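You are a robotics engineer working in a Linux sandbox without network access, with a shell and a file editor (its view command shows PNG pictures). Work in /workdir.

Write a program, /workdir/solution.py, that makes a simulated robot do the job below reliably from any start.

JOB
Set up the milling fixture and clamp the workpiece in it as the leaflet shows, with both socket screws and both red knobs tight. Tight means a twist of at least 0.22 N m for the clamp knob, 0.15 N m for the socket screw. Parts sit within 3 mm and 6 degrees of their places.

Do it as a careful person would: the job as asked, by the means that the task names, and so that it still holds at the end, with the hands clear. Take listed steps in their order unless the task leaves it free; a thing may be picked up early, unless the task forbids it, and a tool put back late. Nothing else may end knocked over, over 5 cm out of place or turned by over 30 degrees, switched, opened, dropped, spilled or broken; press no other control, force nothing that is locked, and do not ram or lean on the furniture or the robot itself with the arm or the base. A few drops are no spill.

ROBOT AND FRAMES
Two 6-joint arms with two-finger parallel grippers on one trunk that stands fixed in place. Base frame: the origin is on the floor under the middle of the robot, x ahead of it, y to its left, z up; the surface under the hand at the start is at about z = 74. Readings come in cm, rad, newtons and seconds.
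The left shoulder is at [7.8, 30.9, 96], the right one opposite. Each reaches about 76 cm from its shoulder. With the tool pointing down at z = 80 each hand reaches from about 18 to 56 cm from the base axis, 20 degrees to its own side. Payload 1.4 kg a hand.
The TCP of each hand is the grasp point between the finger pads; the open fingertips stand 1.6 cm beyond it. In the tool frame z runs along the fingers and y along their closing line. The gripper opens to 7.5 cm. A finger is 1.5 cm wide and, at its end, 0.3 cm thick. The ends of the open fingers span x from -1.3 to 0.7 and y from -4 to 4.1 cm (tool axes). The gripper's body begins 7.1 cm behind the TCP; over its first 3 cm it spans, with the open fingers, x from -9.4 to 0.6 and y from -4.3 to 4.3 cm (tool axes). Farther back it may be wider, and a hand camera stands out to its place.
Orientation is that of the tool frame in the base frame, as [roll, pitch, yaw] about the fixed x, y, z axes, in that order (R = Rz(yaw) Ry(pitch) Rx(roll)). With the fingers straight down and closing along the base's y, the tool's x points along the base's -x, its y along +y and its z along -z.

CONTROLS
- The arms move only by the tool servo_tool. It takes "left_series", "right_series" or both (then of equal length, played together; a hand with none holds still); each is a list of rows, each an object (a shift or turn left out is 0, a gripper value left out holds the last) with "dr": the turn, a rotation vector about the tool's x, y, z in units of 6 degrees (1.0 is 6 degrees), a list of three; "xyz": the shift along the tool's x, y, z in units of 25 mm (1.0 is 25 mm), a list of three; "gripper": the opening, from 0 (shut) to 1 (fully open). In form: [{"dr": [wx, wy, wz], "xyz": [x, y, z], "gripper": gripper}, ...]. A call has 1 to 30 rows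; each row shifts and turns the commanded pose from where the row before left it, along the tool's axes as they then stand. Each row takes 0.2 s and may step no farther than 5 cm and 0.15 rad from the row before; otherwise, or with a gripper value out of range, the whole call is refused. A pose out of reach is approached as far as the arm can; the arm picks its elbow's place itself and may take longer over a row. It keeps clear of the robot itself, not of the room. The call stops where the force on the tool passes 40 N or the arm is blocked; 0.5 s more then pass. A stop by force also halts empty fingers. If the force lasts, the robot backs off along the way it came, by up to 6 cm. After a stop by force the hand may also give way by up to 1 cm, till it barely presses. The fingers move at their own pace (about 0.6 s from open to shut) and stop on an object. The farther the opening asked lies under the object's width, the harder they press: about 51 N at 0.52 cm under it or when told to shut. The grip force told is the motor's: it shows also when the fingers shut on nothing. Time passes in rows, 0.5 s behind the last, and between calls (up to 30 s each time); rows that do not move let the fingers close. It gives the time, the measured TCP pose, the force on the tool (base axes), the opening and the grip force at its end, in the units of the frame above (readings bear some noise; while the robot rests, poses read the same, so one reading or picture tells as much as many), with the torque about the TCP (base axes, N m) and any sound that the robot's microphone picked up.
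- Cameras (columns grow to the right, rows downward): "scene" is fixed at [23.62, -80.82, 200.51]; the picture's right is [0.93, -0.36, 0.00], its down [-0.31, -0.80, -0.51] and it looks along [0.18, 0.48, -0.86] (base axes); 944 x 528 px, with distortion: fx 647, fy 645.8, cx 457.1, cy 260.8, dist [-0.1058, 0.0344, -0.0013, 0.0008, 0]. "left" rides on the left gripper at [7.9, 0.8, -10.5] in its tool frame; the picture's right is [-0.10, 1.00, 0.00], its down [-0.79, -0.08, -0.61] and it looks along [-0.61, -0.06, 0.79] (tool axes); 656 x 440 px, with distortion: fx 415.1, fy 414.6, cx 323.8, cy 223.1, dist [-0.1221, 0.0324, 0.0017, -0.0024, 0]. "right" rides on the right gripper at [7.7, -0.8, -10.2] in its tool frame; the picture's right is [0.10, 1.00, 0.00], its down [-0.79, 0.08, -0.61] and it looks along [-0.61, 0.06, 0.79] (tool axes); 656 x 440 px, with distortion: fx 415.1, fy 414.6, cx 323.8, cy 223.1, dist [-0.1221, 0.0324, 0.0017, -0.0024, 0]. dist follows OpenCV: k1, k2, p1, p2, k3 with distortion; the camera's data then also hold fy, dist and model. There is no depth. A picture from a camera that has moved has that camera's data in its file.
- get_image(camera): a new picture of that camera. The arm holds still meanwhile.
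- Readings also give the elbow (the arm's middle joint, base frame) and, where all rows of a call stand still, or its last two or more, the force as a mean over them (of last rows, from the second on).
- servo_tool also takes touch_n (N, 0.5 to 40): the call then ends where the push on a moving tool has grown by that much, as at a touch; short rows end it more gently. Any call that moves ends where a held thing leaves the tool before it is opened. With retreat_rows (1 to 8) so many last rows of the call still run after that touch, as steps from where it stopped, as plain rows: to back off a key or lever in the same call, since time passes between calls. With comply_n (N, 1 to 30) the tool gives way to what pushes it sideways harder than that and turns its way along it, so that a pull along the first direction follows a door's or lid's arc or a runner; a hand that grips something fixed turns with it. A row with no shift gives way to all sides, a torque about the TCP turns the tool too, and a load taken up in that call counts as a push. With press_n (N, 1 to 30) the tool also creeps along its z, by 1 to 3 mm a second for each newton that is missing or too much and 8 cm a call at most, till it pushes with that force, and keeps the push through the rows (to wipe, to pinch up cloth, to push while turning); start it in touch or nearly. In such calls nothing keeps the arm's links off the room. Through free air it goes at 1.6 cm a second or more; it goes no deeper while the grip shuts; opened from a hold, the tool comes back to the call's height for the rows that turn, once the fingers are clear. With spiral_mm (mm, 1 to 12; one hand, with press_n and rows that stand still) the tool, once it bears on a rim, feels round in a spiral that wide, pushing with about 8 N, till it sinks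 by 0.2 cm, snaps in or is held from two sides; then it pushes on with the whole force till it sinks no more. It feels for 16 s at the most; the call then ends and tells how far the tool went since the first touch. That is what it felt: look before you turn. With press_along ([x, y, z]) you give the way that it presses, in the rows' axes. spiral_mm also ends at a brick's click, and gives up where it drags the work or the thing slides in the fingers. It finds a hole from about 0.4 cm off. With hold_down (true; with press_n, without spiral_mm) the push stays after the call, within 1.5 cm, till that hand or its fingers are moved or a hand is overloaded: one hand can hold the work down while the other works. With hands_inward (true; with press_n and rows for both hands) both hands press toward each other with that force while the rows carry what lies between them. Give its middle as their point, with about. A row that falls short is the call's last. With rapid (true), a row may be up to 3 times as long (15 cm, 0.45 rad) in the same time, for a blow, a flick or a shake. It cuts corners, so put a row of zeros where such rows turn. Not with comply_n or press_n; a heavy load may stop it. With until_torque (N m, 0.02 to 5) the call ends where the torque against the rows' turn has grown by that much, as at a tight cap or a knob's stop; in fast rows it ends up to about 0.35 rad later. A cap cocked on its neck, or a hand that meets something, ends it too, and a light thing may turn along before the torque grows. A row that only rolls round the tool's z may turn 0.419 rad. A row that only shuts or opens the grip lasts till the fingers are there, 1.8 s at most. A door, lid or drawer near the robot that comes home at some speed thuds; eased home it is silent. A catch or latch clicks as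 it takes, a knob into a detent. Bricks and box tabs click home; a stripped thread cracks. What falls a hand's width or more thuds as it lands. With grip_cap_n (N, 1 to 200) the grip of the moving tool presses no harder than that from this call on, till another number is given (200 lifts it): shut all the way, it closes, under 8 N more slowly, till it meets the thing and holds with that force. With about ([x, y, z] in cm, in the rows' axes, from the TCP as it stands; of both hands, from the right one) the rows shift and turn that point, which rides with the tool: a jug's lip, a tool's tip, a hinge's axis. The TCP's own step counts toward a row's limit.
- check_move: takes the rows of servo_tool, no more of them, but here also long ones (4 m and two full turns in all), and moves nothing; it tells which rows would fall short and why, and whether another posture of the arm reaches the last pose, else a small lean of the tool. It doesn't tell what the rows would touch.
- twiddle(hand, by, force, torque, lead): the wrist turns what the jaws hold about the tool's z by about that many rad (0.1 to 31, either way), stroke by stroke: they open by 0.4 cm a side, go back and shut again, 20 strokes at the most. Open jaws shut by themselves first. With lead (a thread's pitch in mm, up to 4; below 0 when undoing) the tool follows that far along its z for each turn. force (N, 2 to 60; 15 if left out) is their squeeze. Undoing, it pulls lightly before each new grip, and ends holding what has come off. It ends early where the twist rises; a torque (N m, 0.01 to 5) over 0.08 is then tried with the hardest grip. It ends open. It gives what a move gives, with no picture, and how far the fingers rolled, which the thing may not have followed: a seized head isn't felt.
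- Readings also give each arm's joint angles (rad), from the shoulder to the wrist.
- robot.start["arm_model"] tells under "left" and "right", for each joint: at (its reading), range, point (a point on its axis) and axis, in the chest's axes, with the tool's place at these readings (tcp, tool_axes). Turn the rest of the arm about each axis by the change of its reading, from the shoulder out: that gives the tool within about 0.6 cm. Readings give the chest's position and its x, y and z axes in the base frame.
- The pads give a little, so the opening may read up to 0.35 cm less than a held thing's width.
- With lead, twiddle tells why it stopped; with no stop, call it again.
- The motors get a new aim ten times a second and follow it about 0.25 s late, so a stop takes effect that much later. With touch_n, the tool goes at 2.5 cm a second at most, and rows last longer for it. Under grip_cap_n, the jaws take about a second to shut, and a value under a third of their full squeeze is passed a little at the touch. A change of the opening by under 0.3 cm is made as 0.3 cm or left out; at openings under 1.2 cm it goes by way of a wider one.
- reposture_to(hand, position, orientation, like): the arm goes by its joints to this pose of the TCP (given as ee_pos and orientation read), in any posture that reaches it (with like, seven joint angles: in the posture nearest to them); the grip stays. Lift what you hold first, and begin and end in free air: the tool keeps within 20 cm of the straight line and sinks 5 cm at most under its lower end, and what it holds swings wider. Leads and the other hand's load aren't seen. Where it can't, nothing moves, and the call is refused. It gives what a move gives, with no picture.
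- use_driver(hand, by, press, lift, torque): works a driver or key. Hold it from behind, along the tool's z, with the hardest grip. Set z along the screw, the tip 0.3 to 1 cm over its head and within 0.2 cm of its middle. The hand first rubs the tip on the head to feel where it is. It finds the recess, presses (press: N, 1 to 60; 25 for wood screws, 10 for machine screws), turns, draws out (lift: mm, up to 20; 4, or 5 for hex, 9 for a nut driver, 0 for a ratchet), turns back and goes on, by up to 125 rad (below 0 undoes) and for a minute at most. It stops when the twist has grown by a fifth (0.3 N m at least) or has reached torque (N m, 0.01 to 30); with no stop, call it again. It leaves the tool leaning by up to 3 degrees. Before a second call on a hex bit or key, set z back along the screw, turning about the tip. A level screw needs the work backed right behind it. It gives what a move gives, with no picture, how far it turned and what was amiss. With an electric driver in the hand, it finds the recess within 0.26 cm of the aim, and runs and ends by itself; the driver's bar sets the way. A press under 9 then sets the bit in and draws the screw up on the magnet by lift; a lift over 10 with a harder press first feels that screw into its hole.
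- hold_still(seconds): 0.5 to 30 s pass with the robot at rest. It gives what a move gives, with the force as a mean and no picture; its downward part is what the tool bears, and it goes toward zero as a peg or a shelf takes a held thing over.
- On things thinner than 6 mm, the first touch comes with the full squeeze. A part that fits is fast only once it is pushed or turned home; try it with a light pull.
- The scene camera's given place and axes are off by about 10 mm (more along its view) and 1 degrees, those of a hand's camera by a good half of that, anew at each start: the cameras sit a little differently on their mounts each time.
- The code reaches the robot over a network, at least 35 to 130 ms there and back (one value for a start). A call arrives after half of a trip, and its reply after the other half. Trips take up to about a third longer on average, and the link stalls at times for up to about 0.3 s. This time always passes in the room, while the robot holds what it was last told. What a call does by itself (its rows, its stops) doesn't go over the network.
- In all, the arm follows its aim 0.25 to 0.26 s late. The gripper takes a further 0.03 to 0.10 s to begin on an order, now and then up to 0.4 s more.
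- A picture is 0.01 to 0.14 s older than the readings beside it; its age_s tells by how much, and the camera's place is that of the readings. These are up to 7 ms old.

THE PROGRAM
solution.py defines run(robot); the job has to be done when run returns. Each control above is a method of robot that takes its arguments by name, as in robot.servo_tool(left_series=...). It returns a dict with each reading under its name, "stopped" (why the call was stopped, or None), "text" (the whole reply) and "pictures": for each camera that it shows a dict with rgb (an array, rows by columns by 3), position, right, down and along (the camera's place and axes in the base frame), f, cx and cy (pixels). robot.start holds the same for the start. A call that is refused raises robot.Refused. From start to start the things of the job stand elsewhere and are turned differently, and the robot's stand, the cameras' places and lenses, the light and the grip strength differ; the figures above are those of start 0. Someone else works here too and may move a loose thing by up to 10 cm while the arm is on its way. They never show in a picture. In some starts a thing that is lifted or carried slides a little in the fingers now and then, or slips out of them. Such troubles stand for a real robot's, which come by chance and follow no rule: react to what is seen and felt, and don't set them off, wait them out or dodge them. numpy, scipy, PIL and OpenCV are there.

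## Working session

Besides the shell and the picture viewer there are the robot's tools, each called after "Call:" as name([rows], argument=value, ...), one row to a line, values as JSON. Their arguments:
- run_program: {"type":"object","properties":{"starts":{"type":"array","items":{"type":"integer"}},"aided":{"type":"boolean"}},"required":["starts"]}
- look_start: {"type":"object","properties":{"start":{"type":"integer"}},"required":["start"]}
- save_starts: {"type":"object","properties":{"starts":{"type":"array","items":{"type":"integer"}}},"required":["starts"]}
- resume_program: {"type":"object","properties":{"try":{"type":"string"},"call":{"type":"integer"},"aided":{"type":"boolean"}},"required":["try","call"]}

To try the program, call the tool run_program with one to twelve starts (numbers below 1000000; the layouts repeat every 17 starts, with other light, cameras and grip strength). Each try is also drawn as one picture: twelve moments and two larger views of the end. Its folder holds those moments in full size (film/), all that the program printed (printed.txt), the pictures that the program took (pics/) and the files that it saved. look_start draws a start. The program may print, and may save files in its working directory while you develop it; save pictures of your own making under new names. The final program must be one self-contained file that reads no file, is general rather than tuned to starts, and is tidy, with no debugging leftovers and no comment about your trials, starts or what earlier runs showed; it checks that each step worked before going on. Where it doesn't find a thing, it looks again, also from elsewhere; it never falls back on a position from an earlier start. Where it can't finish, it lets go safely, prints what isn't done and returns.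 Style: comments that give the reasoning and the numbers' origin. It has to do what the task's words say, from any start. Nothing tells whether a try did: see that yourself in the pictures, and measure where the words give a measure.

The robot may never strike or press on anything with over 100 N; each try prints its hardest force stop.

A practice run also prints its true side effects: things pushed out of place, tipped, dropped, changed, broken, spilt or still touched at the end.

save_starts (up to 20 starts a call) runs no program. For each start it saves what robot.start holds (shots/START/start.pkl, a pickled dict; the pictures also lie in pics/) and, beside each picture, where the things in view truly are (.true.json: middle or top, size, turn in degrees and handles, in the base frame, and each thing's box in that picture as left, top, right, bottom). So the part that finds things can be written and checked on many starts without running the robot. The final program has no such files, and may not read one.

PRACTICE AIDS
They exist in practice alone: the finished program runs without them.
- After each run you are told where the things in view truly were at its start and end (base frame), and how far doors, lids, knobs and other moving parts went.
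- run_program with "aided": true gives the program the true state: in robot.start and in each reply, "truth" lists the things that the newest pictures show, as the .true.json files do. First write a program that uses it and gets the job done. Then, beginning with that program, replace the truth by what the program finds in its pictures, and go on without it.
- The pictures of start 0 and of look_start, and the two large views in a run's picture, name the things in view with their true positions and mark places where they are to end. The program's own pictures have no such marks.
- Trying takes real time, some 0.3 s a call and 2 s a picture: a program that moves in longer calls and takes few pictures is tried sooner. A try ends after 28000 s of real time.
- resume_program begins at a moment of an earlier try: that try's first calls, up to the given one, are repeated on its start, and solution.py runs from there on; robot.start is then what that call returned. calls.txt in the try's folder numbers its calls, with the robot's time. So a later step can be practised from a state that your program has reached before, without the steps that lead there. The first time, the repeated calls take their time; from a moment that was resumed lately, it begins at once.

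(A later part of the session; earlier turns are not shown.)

```bash
cd /workdir; cat dev/src/30_view.py dev/src/40_shapes.py
```

```text
# --------------------------------------------------------------------------- pictures

GAMMA = 2.2


def camera_pose(shot):
    axes = np.array([shot["right"], shot["down"], shot["along"]], float).T
    return pose(shot["position"], rot(rotvec(axes)))


class Picture:
    """A pinhole picture. It has `camera`, `focal`, `middle`, `size`, `image` and `open`."""

    def pixels(self, X):
        """Pixels of points in the camera's frame."""
        return X[..., :2] / np.maximum(X[..., 2:], .5) * self.focal + self.middle

    def project(self, X):
        return self.pixels(apply(inv(self.camera), X))

    def rays(self, pixels):
        """Directions in the camera's frame."""
        flat = (np.asarray(pixels, float) - self.middle) / self.focal
        return np.concatenate([flat, np.ones(flat.shape[:-1] + (1,))], -1)

    def on_level(self, pixels, z):
        """Where the pixels' rays meet the height z."""
        C = self.camera
        d = self.rays(pixels) @ C[:3, :3].T
        return C[:3, 3] + d * ((z - C[2, 3]) / np.minimum(d[..., 2:], -1e-3))

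    def shows(self, X):
        return sample(self.open, self.project(X), cv2.INTER_NEAREST) > 0

    def paint(self, clouds, grow=0):
        """A mask of the outlines of convex point clouds, given in the camera's frame."""
        mask = np.zeros(self.size[::-1], np.uint8)
        for X in clouds:
            if X[:, 2].max() > 1:
                hull = cv2.convexHull(np.round(self.pixels(X) * 8).astype(np.int32))
                cv2.fillConvexPoly(mask, hull, 1, shift=3)
                if grow:
                    cv2.polylines(mask, [hull], True, 1, 2 * grow + 1, shift=3)
        return mask

    def covered(self, things, grow=0):
        seen = inv(self.camera)
        return self.paint([apply(seen @ thing.T, piece.points) for thing in things for piece in thing.shape.pieces], grow)


class View(Picture):
    """A hand camera's picture, freed of distortion, with the arm's state at that time."""

    BORDER = np.array([36, 24])     # room for the corners, which the undistortion draws out

    def __init__(self, arm, shot):
        self.arm, self.links, self.opening = arm, arm.links(), arm.opening
        self.mend = np.eye(4)       # what the picture itself shows the calibration to miss here
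        self.focal = np.array([shot["f"], shot["fy"]])
        self.middle = np.array([shot["cx"], shot["cy"]]) + self.BORDER
        self.size = np.array(shot["rgb"].shape[1::-1]) + 2 * self.BORDER
        lens = lambda c: np.array([[shot["f"], 0, c[0]], [0, shot["fy"], c[1]], [0, 0, 1]])
        maps = cv2.initUndistortRectifyMap(lens(self.middle - self.BORDER), np.array(shot["dist"], float),
                                           None, lens(self.middle), tuple(self.size), cv2.CV_32FC1)
        rgb = np.ascontiguousarray(shot["rgb"], np.uint8)
        self.rgb = cv2.remap(rgb, *maps, cv2.INTER_CUBIC, borderMode=cv2.BORDER_REPLICATE)
        self.inside = cv2.remap(np.ones(rgb.shape[:2], np.uint8), *maps, cv2.INTER_NEAREST) > 0

    @property
    def tool(self):
        return self.mend @ self.arm.tool(self.arm.true(self.links))

    @property
    def camera(self):
        return self.tool @ self.arm.eye

    def free(self, grow):
        """The pixels that the hand itself doesn't cover."""
        return self.inside & (self.paint([apply(inv(self.arm.eye), X) for X in hand_outline(self.opening)], grow) == 0)

    def open(self):
        return self.free(4)

    def image(self):
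        return cv2.GaussianBlur(self.rgb.astype(np.float32) ** GAMMA, (0, 0), .7) ** (1 / GAMMA)


class Patch(Picture):
    """A view redrawn on the xy plane of a frame, `half` cm to each side, `step` cm a pixel."""

    def __init__(self, view, frame, half, step):
        self.view, self.frame, self.step = view, frame, step
        camera = view.camera
        eye = apply(inv(frame), [camera[:3, 3]])[0]
        self.camera = pose(camera[:3, 3], frame[:3, :3] * [1, -1, -1])
        self.size = 2 * np.ceil(np.broadcast_to(half, 2) / step).astype(int) + 1
        self.focal, self.middle = eye[2] / step, (self.size - 1) / 2 + eye[:2] * [1, -1] / step
        ends = np.array([[0, 0], [1, 0], [1, 1], [0, 1]], np.float32) * self.size
        seen = self.rays(ends) @ self.camera[:3, :3].T @ camera[:3, :3]
        square = (seen * np.r_[view.focal, 1] + seen[:, 2:] * np.r_[view.middle, 0])
        self.warp = np.linalg.lstsq(np.c_[ends, np.ones(4)], square, rcond=None)[0].T
        self.fine = int(np.clip(step * view.focal[0] / norm(eye) + .5, 1, 5))
        ahead = np.tensordot(self.warp[2, :2], np.meshgrid(*map(np.arange, self.size)), 1) + self.warp[2, 2] > 0
        self.open = (self.redrawn(view.open) > .9) & ahead

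    def redrawn(self, image):
        """Drawn finer first and then averaged, so that nothing thin is lost."""
        k = self.fine
        warp = self.warp @ [[1 / k, 0, .5 / k - .5], [0, 1 / k, .5 / k - .5], [0, 0, 1]]
        fine = cv2.warpPerspective(image.astype(np.float32, copy=False), warp, tuple(self.size * k),
                                   flags=cv2.INTER_LINEAR | cv2.WARP_INVERSE_MAP)
        return cv2.resize(fine, tuple(self.size), interpolation=cv2.INTER_AREA)

    def image(self):
        return self.redrawn(self.view.image)

    def place(self, column, row):
        return apply(self.frame, [level((np.array([column, row]) - (self.size - 1) / 2) * [1, -1] * self.step)])[0]


def sample(image, pixels, method=cv2.INTER_LINEAR):
    """The image's values at pixels (... x 2); 0 outside it."""
    flat = np.asarray(pixels, np.float32).reshape(-1, 2)
    wide = np.resize(flat, (len(flat) // 1024 + 1, 1024, 2))     # remap takes no longer rows
    values = cv2.remap(image.view(np.uint8) if image.dtype == bool else image, wide, None, method)
    return values.reshape(-1, *image.shape[2:])[:len(flat)].reshape(pixels.shape[:-1] + image.shape[2:])


def coloured(image, table, colour):
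    """The pixels of a colour. Judged against the table's, which takes out light and cast.

    The bounds lie between the clusters that the things form in log(R/G) and log(B/G).
    """
    shade = image / table + .03
    red, blue, light = np.log(shade[..., 0] / shade[..., 1]), np.log(shade[..., 2] / shade[..., 1]), shade.mean(-1)
    grey = (abs(red) < .3) & (abs(blue) < .3)
    return {"red": (red > .45) & (blue > -.35),
            "blue": (blue > .35) & (red < -.15),
            "yellow": (blue < -.62) & (red > .05),
            "wood": (blue > -.7) & (blue < -.17) & (red > .14) & (red < .6),
            "black": grey & (light < np.where(red + blue > .08, .7, .45)),
            "steel": grey & (red + blue > .07) & (light > .35),
            "table": (abs(red) < .04) & (abs(blue) < .05) & (light > .45)}[colour]


def find_edges(image, pixels, normals, contrast, reach):
    """Search along each normal for a clear step nearby; gives its offset (px) and its height.

    `contrast` weighs the channels of a step outward; where it is zero any step counts.
    """
    offsets = np.arange(-reach - 1, reach + 1.01, .5)
    along = normals[:, None, ::-1] * [1, -1]
    across = pixels[:, None] + offsets[:, None] * normals[:, None]
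    profile = sum(sample(image, across + k * along) ** GAMMA for k in (-1, 0, 1)) / 3
    # Only in linear light does a blurred edge stay in its place; the scale is kept as in the picture.
    profile /= GAMMA * (profile.mean(1, keepdims=True) + 500) ** (1 - 1 / GAMMA)
    slope = profile[:, 2:] - profile[:, :-2]
    step = np.where(contrast.any(1)[:, None], (slope * contrast[:, None]).sum(2), norm(slope))
    a, b, c = step[:, :-2], step[:, 1:-1], step[:, 2:]
    peaks = np.where((b >= a) & (b >= c) & (b > 0), b, 0)
    row, best = np.arange(len(step)), (peaks / (peaks + 25) * np.exp(-(offsets[2:-2] / reach) ** 2)).argmax(1)
    a, b, c = a[row, best], b[row, best], c[row, best]
    return offsets[best + 2] + .5 * np.clip(.5 * (a - c) / np.minimum(a - 2 * b + c, -1e-6), -1, 1), peaks[row, best]


def edge_rows(view, camera, X, normals, pivot):
    """How far points move along their picture normals (px) for a nudge about the pivot."""
    Y = apply(inv(camera), X)
    flat = normals * view.focal / Y[:, 2:]
    g = np.c_[flat, -(flat * Y[:, :2]).sum(1) / Y[:, 2]] @ camera[:3, :3].T
    return np.c_[g, np.cross(X - pivot, g)]


# --------------------------------------------------------------------------- shapes
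# All sizes (cm) were measured on the things themselves. The plate, in its own frame:

POST_HOLES = np.array([[0, 10.8], [0, -10.8]])          # blue rings
PIN_HOLES = np.array([[1.5, 3.8], [-1.5, -3.8]])        # yellow rings
BUTTON_HOLES = np.array([[-1.5, 3.8], [1.5, -3.8]])     # black rings
BALL_HOLES = np.array([[6.6, -5.8]])                    # white ring
TAPPED_HOLES = np.array([[6.6, 6.4], [6.6, 2.8]])
STUDS = np.array([[0, 7.8], [0, -7.8]])
HOLES = np.vstack([POST_HOLES, PIN_HOLES, BUTTON_HOLES, BALL_HOLES, TAPPED_HOLES])
PLATE_X, PLATE_Y = (-5, 9), (-13, 13)
RING_RADIUS, RING_HEIGHT = .87, .06
STUD_TOP = 6.3

# A finger, in the tool frame, is a plate: straight on the camera's side, slanting on the other.
FINGER = np.array([[1.6, -.7, .3],          # z, its edge away from the camera, thickness
                   [-1, -3.2, .6],
                   [-5, -7.3, 1.9],
                   [-7.1, -9.4, 1.9]])
FINGER_EDGE = .7
FINGERTIPS = np.array([[.62, -3.9, 1.48], [.62, 3.9, 1.48]])    # the open fingers' corners


def level(xy, z=0.):
    xy = np.asarray(xy, float)
    return np.concatenate([xy, np.full(xy.shape[:-1] + (1,), z)], -1)


def circle(count):
    angle = np.arange(count) * 2 * np.pi / count
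    return np.c_[np.cos(angle), np.sin(angle), 0 * angle]


def corners(x, y, z):
    return np.array(list(itertools.product(x, y, z)), float)


def hand_outline(opening):
    """Convex point clouds that cover what the hand camera sees of the hand."""
    clouds = [corners((-9.4, 1.3), (-6, 6), (-5.9, -9))]
    for side in (-1, 1):
        rings = [corners((back, FINGER_EDGE), side * (opening / 2 + np.array([0, thick])), [z])
                 for z, back, thick in FINGER]
        clouds += [np.vstack(pair) for pair in zip(rings, rings[1:])]
    return clouds


def hand_balls(opening, shut=None):
    """Balls (x, y, z, radius) that fill the hand, its fingers anywhere from `shut` to `opening`.

    Those far from the fingertips are 0.6 cm too large: small turns move them more.
    """
    balls = []
    inner = opening if shut is None else shut
    for z in (1.45, 1, .5, 0, -.6, -1.3, -2.1, -3, -4, -5.2, -6.4):
        back, thick = (np.interp(-z, -FINGER[:, 0], FINGER[:, k]) for k in (1, 2))
        r = thick / 2
        for x in np.linspace(back + r, FINGER_EDGE - r, int((FINGER_EDGE - back) / (.45 + 1.2 * r)) + 2):
            for y in np.linspace(inner, opening, int((opening - inner) / (1.2 + 2 * r) + .9) + 1) / 2 + r:
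                balls += [[x, y, z, r], [x, -y, z, r]]
    balls += [[*p, 2.1] for p in corners(np.linspace(-7.9, -.8, 4), np.linspace(-4, 4, 5), [-8.6])]
    balls += [[-4.4, 0, z, 4.6] for z in (-13, -16.6)]                      # motor and wrist
    balls += [[*(p @ turn(1, rad(37.6)) + [8.6, 0, -11.4]), 1] for p in corners((-.8, .8), (-1.4, 0, 1.4), (-.8, .8))]   # camera
    balls += [[x, 0, -12.5, 2] for x in (1.5, 4, 6.5)]                      # its stalk
    return np.array(balls)


class Piece:
    """A convex piece of a thing, with its faces' planes and points along its edges."""

    def __init__(self, colour, points, turned=False):
        self.colour, self.points, self.turned = colour, np.asarray(points, float), turned
        low, high = self.points.min(0), self.points.max(0)
        self.middle, self.half = (low + high) / 2, (high - low) / 2
        hull = ConvexHull(self.points)
        self.planes = np.unique(hull.equations.round(6), axis=0)
        # Each row of `edges`: a point, the edge's direction and length there, its two faces' normals.
        edges = []
        for face, corner in np.argwhere(hull.neighbors > np.arange(len(hull.neighbors))[:, None]):
            normals = hull.equations[[face, hull.neighbors[face, corner]], :3]
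            if normals[0] @ normals[1] < .9999:
                a, b = self.points[np.delete(hull.simplices[face], corner)]
                count = min(int(norm(b - a) / .2) + 1, 40)
                edges += [np.r_[a + (b - a) * (k + .5) / count, (b - a) / count, normals.ravel()] for k in range(count)]
        self.edges = np.array(edges)

    def distance(self, X):
        """Distance of points from the box or cylinder round the piece; below 0 inside."""
        if self.colour == "paper":
            return (X @ self.planes[:, :3].T + self.planes[:, 3]).max(-1)
        d = abs(X - self.middle)
        if self.turned:
            d = np.stack([np.hypot(d[..., 0], d[..., 1]), d[..., 2]], -1) - self.half[::2]
        else:
            d = d - self.half
        return norm(np.maximum(d, 0)) + np.minimum(d.max(-1), 0)

    def hides(self, eye, X):
        """Whether the piece lies between the eye and each point."""
        height = self.planes[:, :3] @ eye + self.planes[:, 3] + .02
        slope = (X - eye) @ self.planes[:, :3].T
        with np.errstate(divide="ignore", invalid="ignore"):
            crossing = -height / slope
        enters = np.where(slope < 0, crossing, 0).max(1, initial=0)
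        return enters < np.where(slope >= 0, crossing, 1).min(1, initial=1)


def turned(colour, *profile, at=(0, 0)):
    """A piece from its (radius, height) pairs."""
    return Piece(colour, np.vstack([r * circle(24) + [*at, z] for r, z in profile]), True)


def block(colour, x, y, z):
    return Piece(colour, corners(x, y, z))


def box(colour, length, width, height):
    return block(colour, (-length / 2, length / 2), (-width / 2, width / 2), (0, height))


class Shape:
    """A kind of thing, the right way up, with the origin in the middle of its underside.

    `holes` are (x, y, radius), right through. `folds` is how many turned copies look the
    same; 0 for a round thing. `rests` are the (roll, pitch) in degrees at which it can lie.
    """

    def __init__(self, name, pieces, holes=(), folds=1, rests=(), colour=None):
        self.name, self.pieces, self.holes, self.folds = name, pieces, holes, folds
        self.rests = [turn(1, rad(pitch)) @ turn(0, rad(roll)) for roll, pitch in ((0, 0), *rests)]
        self.colour = colour or pieces[-1].colour
        self.points = np.vstack([piece.points for piece in pieces])
        self.middle = (self.points.min(0) + self.points.max(0)) / 2
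        self.radius = norm(self.points - self.middle).max()
        self.height = self.points[:, 2].max()
        ring = circle(20)
        rims = [np.c_[[x, y, z] + r * ring, np.cross(EZ, ring) * r * np.pi / 10, np.tile(np.r_[up, up], (20, 1))]
                for x, y, r in holes for z, up in ((self.height, EZ), (0, -EZ))]
        self.edges = np.vstack([piece.edges for piece in pieces] + rims)
        # Some points all over its outside, for the clearance when it is carried.
        self.skin = self.edges[np.unique(np.round(self.edges[:, :3] / .7), axis=0, return_index=True)[1], :3]

    def resting(self, R, place):
        """The pose with the axes R whose middle is over `place` and whose lowest point is at its height."""
        T = pose(place - R @ self.middle, R)
        return shifted(T, EZ * (place[2] - apply(T, self.points)[:, 2].min()))

    def attitudes(self, step=10, rests=None):
        """The different ways it can lie, every so many degrees."""
        for rest in rests or self.rests:
            span = 360 if abs(rest[2, 2]) < .99 else 360 / self.folds if self.folds else 1
            yield from turn(2, rad(np.arange(0, span, step))) @ rest

    def outline(self, eye):
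        """The edges that show from a point: outlines, creases over 35 degrees and holes' rims."""
        X, first, second = self.edges[:, :3], self.edges[:, 6:9], self.edges[:, 9:]
        a, b = ((eye - X) * first).sum(1) > 0, ((eye - X) * second).sum(1) > 0
        bend = (first * second).sum(1)
        edges = self.edges[(a != b) | (a & ((bend < .82) | (bend > .9999)))]
        for piece in self.pieces if len(self.pieces) > 1 else ():
            edges = edges[~piece.hides(eye, edges[:, :3])]
        return edges


class Thing:
    def __init__(self, shape, T):
        self.shape, self.T = shape, T

    @property
    def middle(self):
        return apply(self.T, [self.shape.middle])[0]

    def distance(self, X):
        X = apply(inv(self.T), X)
        return np.min([piece.distance(X) for piece in self.shape.pieces], axis=0)

    def hides(self, eye, X):
        eye, X = apply(inv(self.T), [eye])[0], apply(inv(self.T), X)
        return np.any([piece.hides(eye, X) for piece in self.shape.pieces], axis=0)


def peg(name, colour, top, *more):
    """The pins, buttons, posts and the ball all have the same shank and the same collar."""
    return Shape(name, [turned("steel", (.42, 0), (.5, .08), (.5, 1.2)), turned(colour, (.8, 1.2), (.8, top)), *more],
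                 folds=0, rests=[(0, 90)] + [(0, 180)] * (not more), colour=colour)


BUTTON = peg("rest button", "black", 2.4)
POST = peg("heel post", "blue", 4.2)
PIN = peg("shoulder pin", "yellow", 2.4, turned("yellow", (.49, 2.4), (.49, 3.3), (.42, 3.6), (.27, 3.9)))
BALL = peg("tooling ball", "steel", 2.4, turned("steel", (.3, 2.4), (.3, 3.1)),
           turned("steel", *[(.6 * np.sin(a), 3.6 - .6 * np.cos(a)) for a in np.linspace(.4, 2.95, 7)]))
SCREW = Shape("socket screw", [turned("black", (.27, 0), (.39, .12), (.39, 2.2)), turned("black", (.65, 2.2), (.65, 3))],
              folds=0, rests=[(0, 81), (0, 180)])
WASHER = Shape("washer", [turned("yellow", (1.1, 0), (1.1, .8))], [(0, 0, .47)], folds=0)
LOBES = circle(48) * (1.65 + .15 * np.cos(np.arange(48) * np.pi / 4))[:, None]
KNOB = Shape("clamp knob", [turned("steel", (.9, 0), (.9, 1.1)),
                            Piece("red", np.vstack([size * LOBES + z * EZ for size, z in
                                                    ((.92, 1.1), (1, 1.23), (1, 2.2), (.9, 2.4))]), True)],
             folds=6, rests=[(0, 180), (90, 0)])
# A convex piece spans the hollows between the lobes; no edge is to be seen there.
KNOB.edges = KNOB.edges[(np.cos(6 * np.arctan2(*KNOB.edges[:, 1::-1].T)) > -.1) | (norm(KNOB.edges[:, :2]) < 1)]
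BLOCK = Shape("setting block", [box("yellow", 6, 2.4, 1.6)], [(-1.8, 0, .5), (1.8, 0, .5)], folds=2, rests=[(90, 0)])
WORKPIECE = Shape("workpiece", [box("steel", 11.2, 5.6, 1.8)], [(0, 0, 1.5), (3.8, -1.5, .55), (-3.8, 1.5, .55)], folds=2)
STRAP = Shape("strap clamp", [Piece("black", np.vstack([corners((-4.1, 3.5), (-1.2, 1.2), (0, .6)),     # nose at +x
                                                        corners((-4.1, 2.3), (-1.2, 1.2), [1.2])]))],
              [(0, 0, .53)], rests=[(180, 0), (90, 0), (-90, 0)])

# Things that are only in the way.
PLUG_BLOCK = Shape("plug block", [box("wood", 18, 8.8, 2)], folds=2)
KEY_BLOCK = Shape("key block", [box("wood", 17, 5, 3)], folds=2)
KEY = Shape("hex key", [turned("steel", (.35, 0), (.35, 8.2)), block("yellow", (-3.6, 3.6), (-.9, .9), (8.2, 10))], folds=2)
LEAFLET = Shape("leaflet", [Piece("paper", np.vstack([corners((0, 20), (-21.5, 21.5), [0]),     # from its foot
                                                      corners((12, 14), (-21.5, 21.5), [27])]))])
PLATE = Shape("plate", [block("plate", PLATE_X, PLATE_Y, (TABLE, 0)),
                        block("plate", PLATE_X, (-15, 15), (TABLE, TABLE + .6))])
STUD = Shape("stud", [turned("steel", (.4, 0), (.4, STUD_TOP - .1), (.3, STUD_TOP))])
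TRUNK = Shape("trunk", [block("black", (-15, 14), (-44, 44), (0, 91)),      # in the base frame
                        block("black", (-15, 6), (-7, 7), (0, 170))])
HAND = Shape("hand", [block("black", (-9.4, 1), (-6, 6), (-21, 1.6)), block("black", (0, 10), (-2, 2), (-14, -10))])
# Until it has been looked at, all up to 14 cm over the table or over 62 cm ahead counts as taken.
UNSEEN = Shape("unseen", [block("black", (18, 120), (-120, 120), (0, 88)),
                          block("black", (62, 120), (-120, 120), (0, 170))])
```

```bash
cd /workdir; cat dev/src/50_calib.py dev/src/55_fit.py dev/src/60_find.py
```

```text
# --------------------------------------------------------------------------- calibration

def plate_edges():
    """Rows of a point on the rings' or the top's outline, its tangent and its colour step."""
    ring = circle(24)
    steps = [[.6, .2, -.8]] * 2 + [[-.6, -.3, .75]] * 2 + [[.58] * 3] * 2 + [[-.58] * 3]
    edges = [np.c_[level(hole, RING_HEIGHT) + RING_RADIUS * ring, np.cross(EZ, ring), np.tile(step, (24, 1))]
             for hole, step in zip(HOLES, steps)]
    top = corners(PLATE_X, PLATE_Y, [0])[[0, 2, 3, 1, 0]]
    for a, b in zip(top, top[1:]):
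        edges.append(np.c_[a + np.linspace(.03, .97, 30)[:, None] * (b - a),
                           np.tile(np.r_[unit(b - a), 0, 0, 0], (30, 1))])
    return np.vstack(edges)


PLATE_EDGES = plate_edges()


def dark_spots(view):
    value = cv2.GaussianBlur(view.rgb.max(2), (0, 0), .8).astype(np.float32) + 6
    around = cv2.morphologyEx(value, cv2.MORPH_CLOSE, np.ones((35, 35), np.uint8))
    _, _, stats, middles = cv2.connectedComponentsWithStats(((value < .55 * around) & view.free(10)).view(np.uint8))
    area = stats[:, 4]
    return middles[(area > 12) & (area < 1200) & (area > .45 * stats[:, 2] * stats[:, 3])]


def match_holes(view):
    """A rough camera pose from the pattern of the plate's holes, or None.

    The arm's readings may be 6 degrees off, so the pattern is allowed to be shifted freely,
    turned somewhat and scaled by a quarter.
    """
    spots = dark_spots(view)
    if len(spots) < 5:
        return None
    seen, holes = view.on_level(spots, 0)[:, :2] @ [1, 1j], HOLES @ [1, 1j]
    best = 0, None
    for a, b in itertools.combinations(holes, 2):
        factor = (seen[None] - seen[:, None]) / (b - a)
        first, second = np.nonzero((abs(abs(factor) - 1.02) < .22) & (abs(np.angle(factor)) < .5))
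        if abs(b - a) > 6 and len(first):
            guess = seen[first, None] + factor[first, second, None] * (holes - a)
            apart = abs(guess[..., None] - seen)
            score = np.exp(-(apart.min(2) / .6) ** 2).sum(1)
            best = max(best, (score.max(), apart[score.argmax()]), key=lambda x: x[0])
    if best[0] < 3.8:
        return None
    near, which = best[1].min(1) < 1, best[1].argmin(1)
    camera = shifted(view.camera, level([(s := (holes - seen[which])[near].mean()).real, s.imag]))
    for reach in (10, 5):
        if near.sum() < 5:
            return None
        miss = lambda v: np.r_[(view.pixels(apply(inv(nudged(camera, v)), level(HOLES[near])))
                                - spots[which[near]]).ravel(), v[:3] * .2, v[3:] * 5]
        camera = nudged(camera, least_squares(miss, np.zeros(6), loss="soft_l1").x)
        apart = norm(view.pixels(apply(inv(camera), level(HOLES)))[:, None] - spots)
        near, which = apart.min(1) < reach, apart.argmin(1)
    return camera


def fit_camera(view, camera, edges, reaches, doubt):
    """Refine a camera pose, which may be `doubt` cm off, on edges whose places are known.

    Gives the pose, its information matrix, and the number and the share of edges that agree.
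    """
    shown = sample(view.free(10), view.pixels(apply(inv(camera), edges[:, :3])), cv2.INTER_NEAREST) > 0
    X, tangent, contrast = np.hsplit(edges[shown], 3)
    if len(X) < 20:
        return camera, np.zeros((6, 6)), 0, 0
    start, prior = camera, np.diag([1., 1, 1, 400, 400, 400]) / doubt ** 2
    for reach in reaches:
        at = view.pixels(apply(inv(camera), X))
        normals = unit(view.pixels(apply(inv(camera), X + .01 * tangent)) - at)[:, ::-1] * [-1, 1]
        offset, height = find_edges(view.image, at, normals, contrast, reach)
        weight = (height > 4) / (1 + (offset * 4 / reach) ** 2)
        J = -edge_rows(view, camera, X, normals, camera[:3, 3])
        information = J.T * weight @ J
        camera = nudged(camera, np.linalg.solve(information + prior,
                                                J.T @ (weight * offset) + prior @ gap(start, camera)))
    good = ((abs(offset) < .6) & (height > 4)).sum()
    return camera, information, good, good / len(X)


def fingertip_pixels(views):
    """The open fingers' corners in the picture; they are what is dark in nearly all views."""
    grey = np.percentile([view.image.mean(2) for view in views], 75, axis=0)
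    tips = []
    for u, v in np.round(views[0].pixels(apply(inv(views[0].arm.eye), FINGERTIPS))).astype(int):
        left, top = u - 65, v - 70
        window = grey[top:top + 150, left:left + 130]
        middle = (np.median(window[:15]) + np.percentile(window[-30:], 20)) / 2
        _, labels, stats, _ = cv2.connectedComponentsWithStats((window < middle).view(np.uint8))
        finger = 1 + stats[1:, 4].argmax()
        row = top + stats[finger, 1]
        column = left + int(round(np.nonzero(labels[row - top + 1] == finger)[0].mean()))
        light = np.median(grey[row - 8:row - 3, column - 8:column + 9])
        dark = np.percentile(grey[row + 4:row + 10, column - 2:column + 3], 30)
        cover = np.clip((light - grey[row - 4:row + 8, column - 10:column + 11]) / (light - dark), 0, 1)
        rows = np.arange(row - 4, row + 8)
        edge = np.interp(.5, np.maximum.accumulate(cover[:, 9:12].mean(1)), rows)
        mass = np.clip(cover - .2, 1e-6, .6)
        tips.append([column + np.interp(edge + 3, rows, mass @ np.arange(-10, 11) / mass.sum(1)), edge])
    return views[0].rays(tips)[:, :2]


class Calibration:
    """Works out the robot's true geometry from pictures of the plate and of the fingertips.

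    For each arm: the joints' zeros, their flex under weight, and the camera's seat. For
    both: where the robot stands. The priors are the sizes of error that the task states.
    """

    ARM_PRIOR = np.r_[[.035] * 6, 1e-5, .015, .015, .03, .03, 1e-5, [.6] * 3, [.012] * 3]
    STAND_PRIOR = np.array([100, 100, 1, .006, .01, .3])
    NOISE = np.diag([.025] * 3 + [.0008] * 3) ** 2      # what the model leaves unexplained

    def __init__(self, arms):
        self.arms = arms
        self.nominal = [(arm.stand, arm.eye) for arm in arms]
        self.sights = {arm.side: [] for arm in arms}
        self.tips = {}
        self.values = np.zeros(6 + 18 * len(arms))

    def add(self, view, camera, information):
        spread = np.linalg.inv(information + 1e-3 * np.eye(6)) * .5 + self.NOISE
        self.sights[view.arm.side].append((view.links, camera, np.linalg.cholesky(np.linalg.inv(spread)).T))

    def misses(self, values):
        misses = [values]
        for arm, (stand, eye), own in zip(self.arms, self.nominal, values[6:].reshape(-1, 18) * self.ARM_PRIOR):
            arm.stand = nudged(stand, values[:6] * self.STAND_PRIOR)
            arm.zero, arm.flex, arm.eye = own[:6], own[6:12], nudged(eye, own[12:])
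            if self.sights[arm.side]:
                links, cameras, weights = map(np.array, zip(*self.sights[arm.side]))
                miss = (weights @ gap(arm.tool(arm.true(links)) @ arm.eye, cameras)[..., None])[..., 0]
                misses.append((miss / (1 + (norm(miss)[:, None] / 8) ** 2) ** .35).ravel())
            if arm.side in self.tips:
                X = apply(inv(arm.eye), FINGERTIPS)
                misses.append((X[:, :2] / X[:, 2:] - self.tips[arm.side]).ravel() / .0015)
        return np.concatenate(misses)

    def solve(self):
        self.values = least_squares(self.misses, self.values, x_scale="jac", max_nfev=40).x
        self.misses(self.values)


# --------------------------------------------------------------------------- fitting a shape to pictures

def shown_edges(picture, thing, others=()):
    """The thing's edges that a picture should show: points, pixels, normals and lengths (px)."""
    camera = picture.camera
    edges = thing.shape.outline(apply(inv(thing.T), [camera[:3, 3]])[0])
    X, seen = apply(thing.T, edges[:, :3]), inv(camera) @ thing.T
    at = picture.pixels(apply(seen, edges[:, :3]))
    step = picture.pixels(apply(seen, edges[:, :3] + edges[:, 3:6])) - at
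    shown = sample(picture.open, at, cv2.INTER_NEAREST) > 0
    for other in others:
        shown &= ~other.hides(camera[:3, 3], X)
    return X[shown], at[shown], unit(step[shown])[:, ::-1] * [-1, 1], norm(step[shown])


def in_front(picture, thing, others):
    """Those of the other things that may hide some of a thing."""
    sight = np.linspace(thing.middle, picture.camera[:3, 3], 25)
    return [other for other in others if other is not thing and other.distance(sight).min() < thing.shape.radius + .5]


def edge_field(image, table):
    """Two layers: the edges' doubled direction, at full length where they are clear."""
    dx, dy = (cv2.Sobel(image, cv2.CV_32F, *order, scale=1 / 8) for order in ((1, 0), (0, 1)))
    xx, yy, xy = (dx * dx).sum(2), (dy * dy).sum(2), (dx * dy).sum(2)
    return (np.dstack([xx - yy, 2 * xy]) / (xx + yy + (.045 * table.mean()) ** 2)[..., None]).astype(np.float32)


def doubled(normals):
    return np.stack([normals[..., 0] ** 2 - normals[..., 1] ** 2, 2 * normals[..., 0] * normals[..., 1]], -1)


def features(patch, colour):
    """Three layers: the edge field and the colour's mask."""
    table = patch.view.arm.table
    inner = cv2.erode(patch.open.view(np.uint8), np.ones((3, 3), np.uint8))
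    layers = np.dstack([edge_field(cv2.GaussianBlur(patch.image, (0, 0), .7), table), coloured(patch.image, table, colour) * 2. - 1])
    return (layers * inner[..., None]).astype(np.float32)


def likeness(patch, layers, thing, reach, others=()):
    """How well the picture fits the thing (1 at best), for each shift of up to `reach` pixels."""
    _, at, normals, length = shown_edges(patch, thing, others)
    template = np.zeros_like(layers)
    column, row = np.round(at).astype(int).T
    np.add.at(template[..., :2], (row, column), doubled(normals) * length[:, None] * .5 / (length.sum() + 10))
    seen = inv(patch.camera) @ thing.T
    own = patch.paint([apply(seen, piece.points) for piece in thing.shape.pieces if piece.colour == thing.shape.colour])
    whole = patch.covered([thing])
    around = cv2.dilate(own, np.ones((7, 7), np.uint8)) > cv2.dilate(own, np.ones((3, 3), np.uint8))
    inside = own > patch.paint([apply(seen, [x, y, thing.shape.height] + r * circle(12)) for x, y, r in thing.shape.holes])
    clear = patch.covered(others) == 0
    for mask, sign in ((inside & clear, 1), (around & clear & (whole == 0), -1)):
        template[..., 2] += mask * (sign * .25 / (mask.sum() + 5))
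    return cv2.matchTemplate(layers, np.ascontiguousarray(template[reach:-reach, reach:-reach]), cv2.TM_CCORR)


def best_match(views, shape, poses, reach, others=(), plane=np.eye(3), slop=.25):
    """Which of the poses, shifted by up to `reach` cm in a plane, fits the views best.

    The poses lie near one another. The views may disagree by `slop` cm. Gives the score and the thing.
    """
    step = shape.radius / 16
    things = [Thing(shape, T) for T in poses]
    frame = pose(np.mean([thing.middle for thing in things], 0), plane)
    pixels, spread = int(reach / step) + 1, np.ones((2 * int(slop / step + .5) + 1,) * 2, np.uint8)
    scores = 0
    for view in views:
        steepness = max(unit(view.camera[:3, 3] - frame[:3, 3]) @ plane[:, 2], .5)
        patch = Patch(view, frame, reach + 1.3 * shape.radius / steepness, step)
        layers, hiding = features(patch, shape.colour), in_front(view, things[0], others)
        maps = [likeness(patch, layers, thing, pixels, hiding) for thing in things]
        scores = scores + np.array([.9 * cv2.dilate(m, spread) + .1 * cv2.GaussianBlur(m, (0, 0), 2) for m in maps])
    which, row, column = np.unravel_index(scores.argmax(), scores.shape)
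    return scores.max() / len(views), Thing(shape, shifted(poses[which], plane @ [column - pixels, pixels - row, 0] * step))


def facing(view, place):
    """Axes whose z points from a place to the camera."""
    z = unit(view.camera[:3, 3] - place)
    x = unit(np.cross(z, view.camera[:3, 1]))
    return np.c_[x, np.cross(z, x), z]


def fit_edges(picture, thing, freedom, reaches, others=()):
    """Move a thing until its edges lie on those in a picture.

    The columns of `freedom` (6 x n) are the nudges about its middle that it is likely to need.
    Gives the share of its edges that agree.
    """
    start, pivot, amounts = thing.T, thing.middle, np.zeros(freedom.shape[1])
    camera = picture.camera
    for reach in reaches:
        X, at, normals, length = shown_edges(picture, thing, others)
        if len(X) < 8:
            return 0
        offset, height = find_edges(picture.image, at, normals, np.zeros((len(X), 3)), reach)
        weight = np.minimum(length / 6, 1) * np.clip(height / 10 - .4, 0, 1) / (1 + (offset * 2 / reach) ** 2) ** 2 * 9 / reach ** 2
        J = edge_rows(picture, camera, X, normals, thing.middle) @ freedom
        amounts = amounts + np.linalg.solve(J.T * weight @ J + np.eye(len(amounts)), J.T @ (weight * offset) - amounts)
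        nudge = freedom @ amounts
        thing.T = shifted(about(pivot, rot(nudge[3:])) @ start, nudge[:3])
    return length @ ((abs(offset) < .9) & (height > 7)) / length.sum()


def refine(view, thing, freedom, others=()):
    """Fit a thing that `best_match` has placed; gives the share of its edges that agree."""
    coarse = max(thing.shape.radius / 8 * view.focal[0] / norm(view.camera[:3, 3] - thing.middle), 5)
    return fit_edges(view, thing, freedom, np.r_[np.geomspace(coarse, 2, 10).round(), 2, 2], in_front(view, thing, others))


def register(view, marks, others, near):
    """Mend a close view's pose on the plate and on `marks`, things whose places are exact.

    Edges count the more the closer they are to the point `near`. Tells whether it worked.
    """
    camera = view.camera
    eye = camera[:3, 3]
    edges = [(PLATE_EDGES, None)]
    for mark in marks:
        own = mark.shape.outline(apply(inv(mark.T), [eye])[0])
        edges.append((np.c_[apply(mark.T, own[:, :3]), unit(own[:, 3:6]) @ mark.T[:3, :3].T, 0 * own[:, :3]], mark))
    edges = np.vstack([own[~np.any([other.hides(eye, own[:, :3] + slack) for other in (*marks, *others)
                                    if other is not mark for slack in .12 * circle(4)], axis=0)] for own, mark in edges])
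    edges = edges[view.shows(edges[:, :3]) & (edges[:, 2] > -.05)]
    # First the shift across the line of sight is searched for, as the calibration may be 5 mm off here.
    X, steps = apply(inv(camera), edges[:, :3]), np.arange(-.6, .61, .04)
    normals = unit(view.project(edges[:, :3] + .01 * edges[:, 3:6]) - view.pixels(X))[:, ::-1] * [-1, 1]
    shifts = corners(steps, steps, (-.3, 0, .3)) @ (camera[:3, :3].T @ facing(view, near)).T
    field = cv2.GaussianBlur(edge_field(view.image, view.arm.table) * view.open[..., None], (0, 0), 1)
    weight = 1 / (1 + (norm(edges[:, :3] - near) / 8) ** 2)
    score = (sample(field, view.pixels(X - shifts[:, None])) * doubled(normals)).sum(2) @ weight
    shift = shifts[(score * (1 - .3 * norm(shifts) ** 2)).argmax()]
    camera, information, good, share = fit_camera(view, camera @ pose(shift), edges, (4, 4, 3, 3, 2, 2), .12)
    if good > 25 and share > .3:
        view.mend = camera @ inv(view.camera) @ view.mend
    return good, share


ON_TABLE = np.diag([.6, .6, .15, .02, .02, .12])        # how far a resting thing's fit may yet move


def recognise(view, shape, place, reach, heights, others):
    """The best fit, in each way that it can lie, of a shape within `reach` cm of a place.

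    Gives (quality, thing) pairs, best first; the quality is the mean of the match and of the
    share of edges that agree.
    """
    plane, fits = facing(view, place), []
    for rest, z in itertools.product(shape.rests, heights):
        poses = [shape.resting(R, level(place[:2], z)) for R in shape.attitudes(rests=[rest])]
        score, thing = best_match([view], shape, poses, reach, others, plane, 0)
        # It was shifted across the line of sight; along that line it gets back to its height.
        sight = thing.middle - view.camera[:3, 3]
        thing.T = shifted(thing.T, sight * np.clip((poses[0][2, 3] - thing.T[2, 3]) / min(sight[2], -1), -.3, .3))
        if score > .2:
            score, thing = best_match([view], shape, [about(thing.middle, turn(2, rad(a))) @ thing.T for a in
                                                      ((-10, -5, 0, 5, 10) if len(poses) > 1 else (0,))], .3, others, plane, 0)
            score += refine(view, thing, ON_TABLE, others)
        fits.append((score / 2, thing))
    return sorted(fits, key=lambda fit: -fit[0])


def fit_in_hand(view, shape, grasp, others=()):
    """Where a part sits between the fingers; the pads leave it only their own plane to move in.

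    Gives the share of its edges that agree, and its pose in the tool frame.
    """
    tool = view.tool
    x, y, z = tool[:3, :3].T
    pivot = tool[:3, 3] + z
    across = np.cross(y, unit(pivot - view.camera[:3, 3]))
    field = cv2.GaussianBlur(edge_field(view.image, view.arm.table) * view.open[..., None], (0, 0), 1)
    freedom = np.zeros((6, 5))
    freedom[:3, :3], freedom[3:, 3], freedom[3:, 4] = np.c_[.15 * x, .03 * y, .15 * z], .05 * y, .005 * z
    steps, fits = np.arange(-.8, .81, .04), []
    for angle in rad(np.arange(-30, 31, 5)):
        thing = Thing(shape, about(pivot, rot(y * angle)) @ tool @ grasp)
        X, _, normals, length = shown_edges(view, thing, others)
        found = (sample(field, view.project(X + steps[:, None, None] * across)) * doubled(normals)).sum(2)
        score = found @ length / (length.sum() + 10) * (1 - .4 * abs(steps))
        thing.T = shifted(thing.T, steps[score.argmax()] * across)
        fits.append((score.max() * (1 - .5 * abs(angle)), angle, thing))
    rated = []
    for _, angle, thing in sorted(fits, key=lambda fit: -fit[0] - (abs(fit[1]) < .01))[:4]:
        share = fit_edges(view, thing, freedom, (5, 4, 4, 3, 3, 2, 2, 2), others)
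        change = gap(thing.T, tool @ grasp)
        rated.append((share - .3 * norm(change[3:]) - .05 * norm(change[:3]), share, inv(tool) @ thing.T))
    return max(rated, key=lambda fit: fit[0])[1:]


# --------------------------------------------------------------------------- finding things on the table

TABLE_MIDDLE, TABLE_HALF = np.array([8., 0]), np.array([27.5, 65])      # the part of it that the arms reach
EXPECTED = {PLUG_BLOCK: 1, KEY_BLOCK: 1, KEY: 1, KNOB: 2, POST: 2, BLOCK: 1, PIN: 2, WASHER: 2,
            STRAP: 2, BUTTON: 2, SCREW: 2, WORKPIECE: 1, BALL: 1}


def table_colour(views):
    """The commonest colour where the table must be, beside the plate."""
    spots = corners(np.arange(-15, 20, 1.), np.r_[-60:-18, 18:60], [TABLE])
    return np.median(np.vstack([sample(view.image, view.project(spots[view.shows(spots)])) for view in views]), axis=0)


def find_leaflet(views):
    """The leaflet's foot is a straight line with bare table before it and none behind."""
    frame = pose([32, 0, TABLE])
    patches = [Patch(view, frame, (24, 55), .5) for view in views]
    seen = sum(patch.open for patch in patches)
    bare = sum(patch.open & coloured(patch.image, patch.view.arm.table, "table") for patch in patches)
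    table = np.where(seen > 0, np.where(bare > .3 * seen, 1, -1), 0).astype(np.float32)
    behind, before = corners((.5, 2, 4, 6), np.arange(-20, 21), [0]), corners((-.7, -1.5, -3), np.arange(-20, 21), [0])
    beside = corners((0, 1, 2, 3), (-24, -23, -22, 22, 23, 24), [0])
    T = pose(corners(np.arange(16, 44, .5), np.arange(-24, 25, 1.5), [TABLE])[:, None], turn(2, rad(np.arange(-40, 41, 2))))
    value = lambda X: sample(table, (apply(T, X) - frame[:3, 3])[..., :2] * [2, -2] + (patches[0].size - 1) / 2).sum(-1)
    score = value(before) + value(beside) - value(behind)
    return Thing(LEAFLET, T[np.unravel_index(score.argmax(), score.shape)])


def candidates(views, colour, known, middle, half, heights):
    """Places where most views show the colour and no known thing accounts for it; largest first."""
    loose = [(coloured(view.image, view.arm.table, colour) & view.open, view.covered(known, 4) == 0) for view in views]
    loose = [(cv2.dilate(cv2.morphologyEx((mask & clear).view(np.uint8), cv2.MORPH_OPEN, np.ones((3, 3), np.uint8)),
                         np.ones((5, 5), np.uint8)), clear) for mask, clear in loose]
    found = []
    for z in heights:
        votes = voters = 0
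        for view, (mask, clear) in zip(views, loose):
            patch = Patch(view, pose(level(middle, z)), half, .25)
            patch.fine = 1
            weight = patch.open * patch.redrawn(clear) / norm(view.camera[:3, 3] - patch.on_level(
                np.dstack(np.meshgrid(*map(np.arange, patch.size))), z)) ** 2
            votes, voters = votes + weight * patch.redrawn(mask), voters + weight
        _, _, stats, middles = cv2.connectedComponentsWithStats((votes > .6 * voters + 1e-4).view(np.uint8))
        found += [(area / 16, patch.place(*at)) for area, at in zip(stats[1:, 4], middles[1:]) if area > 5]
    kept = []
    for area, place in sorted(found, key=lambda x: -x[0]):
        if all(norm((place - other)[:2]) > 1 + .4 * np.sqrt(size) for size, other in kept):
            kept.append((area, place))
    return kept


def best_views(views, place, radius, known, count=3):
    """The nearest views that show all round a place."""
    X = place + np.vstack([radius * circle(8), radius / 2 * circle(4), [[0, 0, 0], EZ]])
    rated = []
    for view in views:
        eye = view.camera[:3, 3]
        shown = view.shows(X)
        if shown.mean() > .4 and unit(eye - place)[2] > .4:
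            for thing in known:
                shown &= ~thing.hides(eye, X) | (thing.distance(X) < 0)
            rated.append((shown.mean() ** 4 / norm(eye - place), view))
    rated.sort(key=lambda x: -x[0])
    return [view for rating, view in rated[:count] if rating > .3 * rated[0][0]]


def support(place, known):
    """The heights at which something over a place may rest."""
    heights = {TABLE}
    for thing in known:
        for piece in thing.shape.pieces:
            if not piece.turned and thing.T[2, 2] > .99 and thing.shape is not LEAFLET:
                top = thing.T[2, 3] + piece.points[:, 2].max()
                if piece.distance(apply(inv(thing.T), [np.r_[place[:2], top - .1]]))[0] < .9:
                    heights.add(round(top, 1))
    return sorted(heights)


def identify(views, shapes, place, area, known):
    """The best fit of each shape that could be what is seen at a place; the best one first."""
    fits = []
    for shape in shapes:
        own = best_views(views, place, shape.radius * .8, known)
        if own and .025 < area / shape.radius ** 2 < 8:
            heights = [TABLE + .5] if shape is KEY else support(place, known) if shape.radius < 6 else [TABLE]
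            poses = [shape.resting(R, level(place[:2], z)) for R in shape.attitudes() for z in heights]
            fits.append(best_match(own, shape, poses, .6 + .5 * shape.radius, known))
    return sorted(fits, key=lambda fit: -fit[0])


def survey(views, known, middle, half):
    """The things that are still missing, as far as the views show them in a part of the table.

    The large and the bright are taken first, and explain their pixels.
    """
    missing = {shape: count - sum(thing.shape is shape for thing in known) for shape, count in EXPECTED.items()}
    known, found = list(known), []
    for colour in ("wood", "red", "blue", "yellow", "black", "steel"):
        shapes = [shape for shape in EXPECTED if shape.colour == colour and missing[shape] > 0]
        heights = (TABLE + .6, TABLE + 1.9, TABLE + 3) + (TABLE + 9.6,) * (KEY in shapes)
        for area, place in candidates(views, colour, known, middle, half, heights) if shapes else ():
            if all(thing.distance(place[None])[0] > .2 for _, thing in found):
                fits = identify(views, [shape for shape in shapes if (shape is KEY) == (place[2] > 5)], place, area, known)
                if fits and fits[0][0] > (.33 if colour == "steel" else .4):
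                    found.append(fits[0])
                    known.append(fits[0][1])
    found.sort(key=lambda fit: -fit[0])
    LOG('survey', [(t.shape.name[-6:], round(float(x), 2), t.middle.round(1)) for x, t in found])
    return [thing for shape, count in missing.items() for thing in [thing for _, thing in found if thing.shape is shape][:count]]
```

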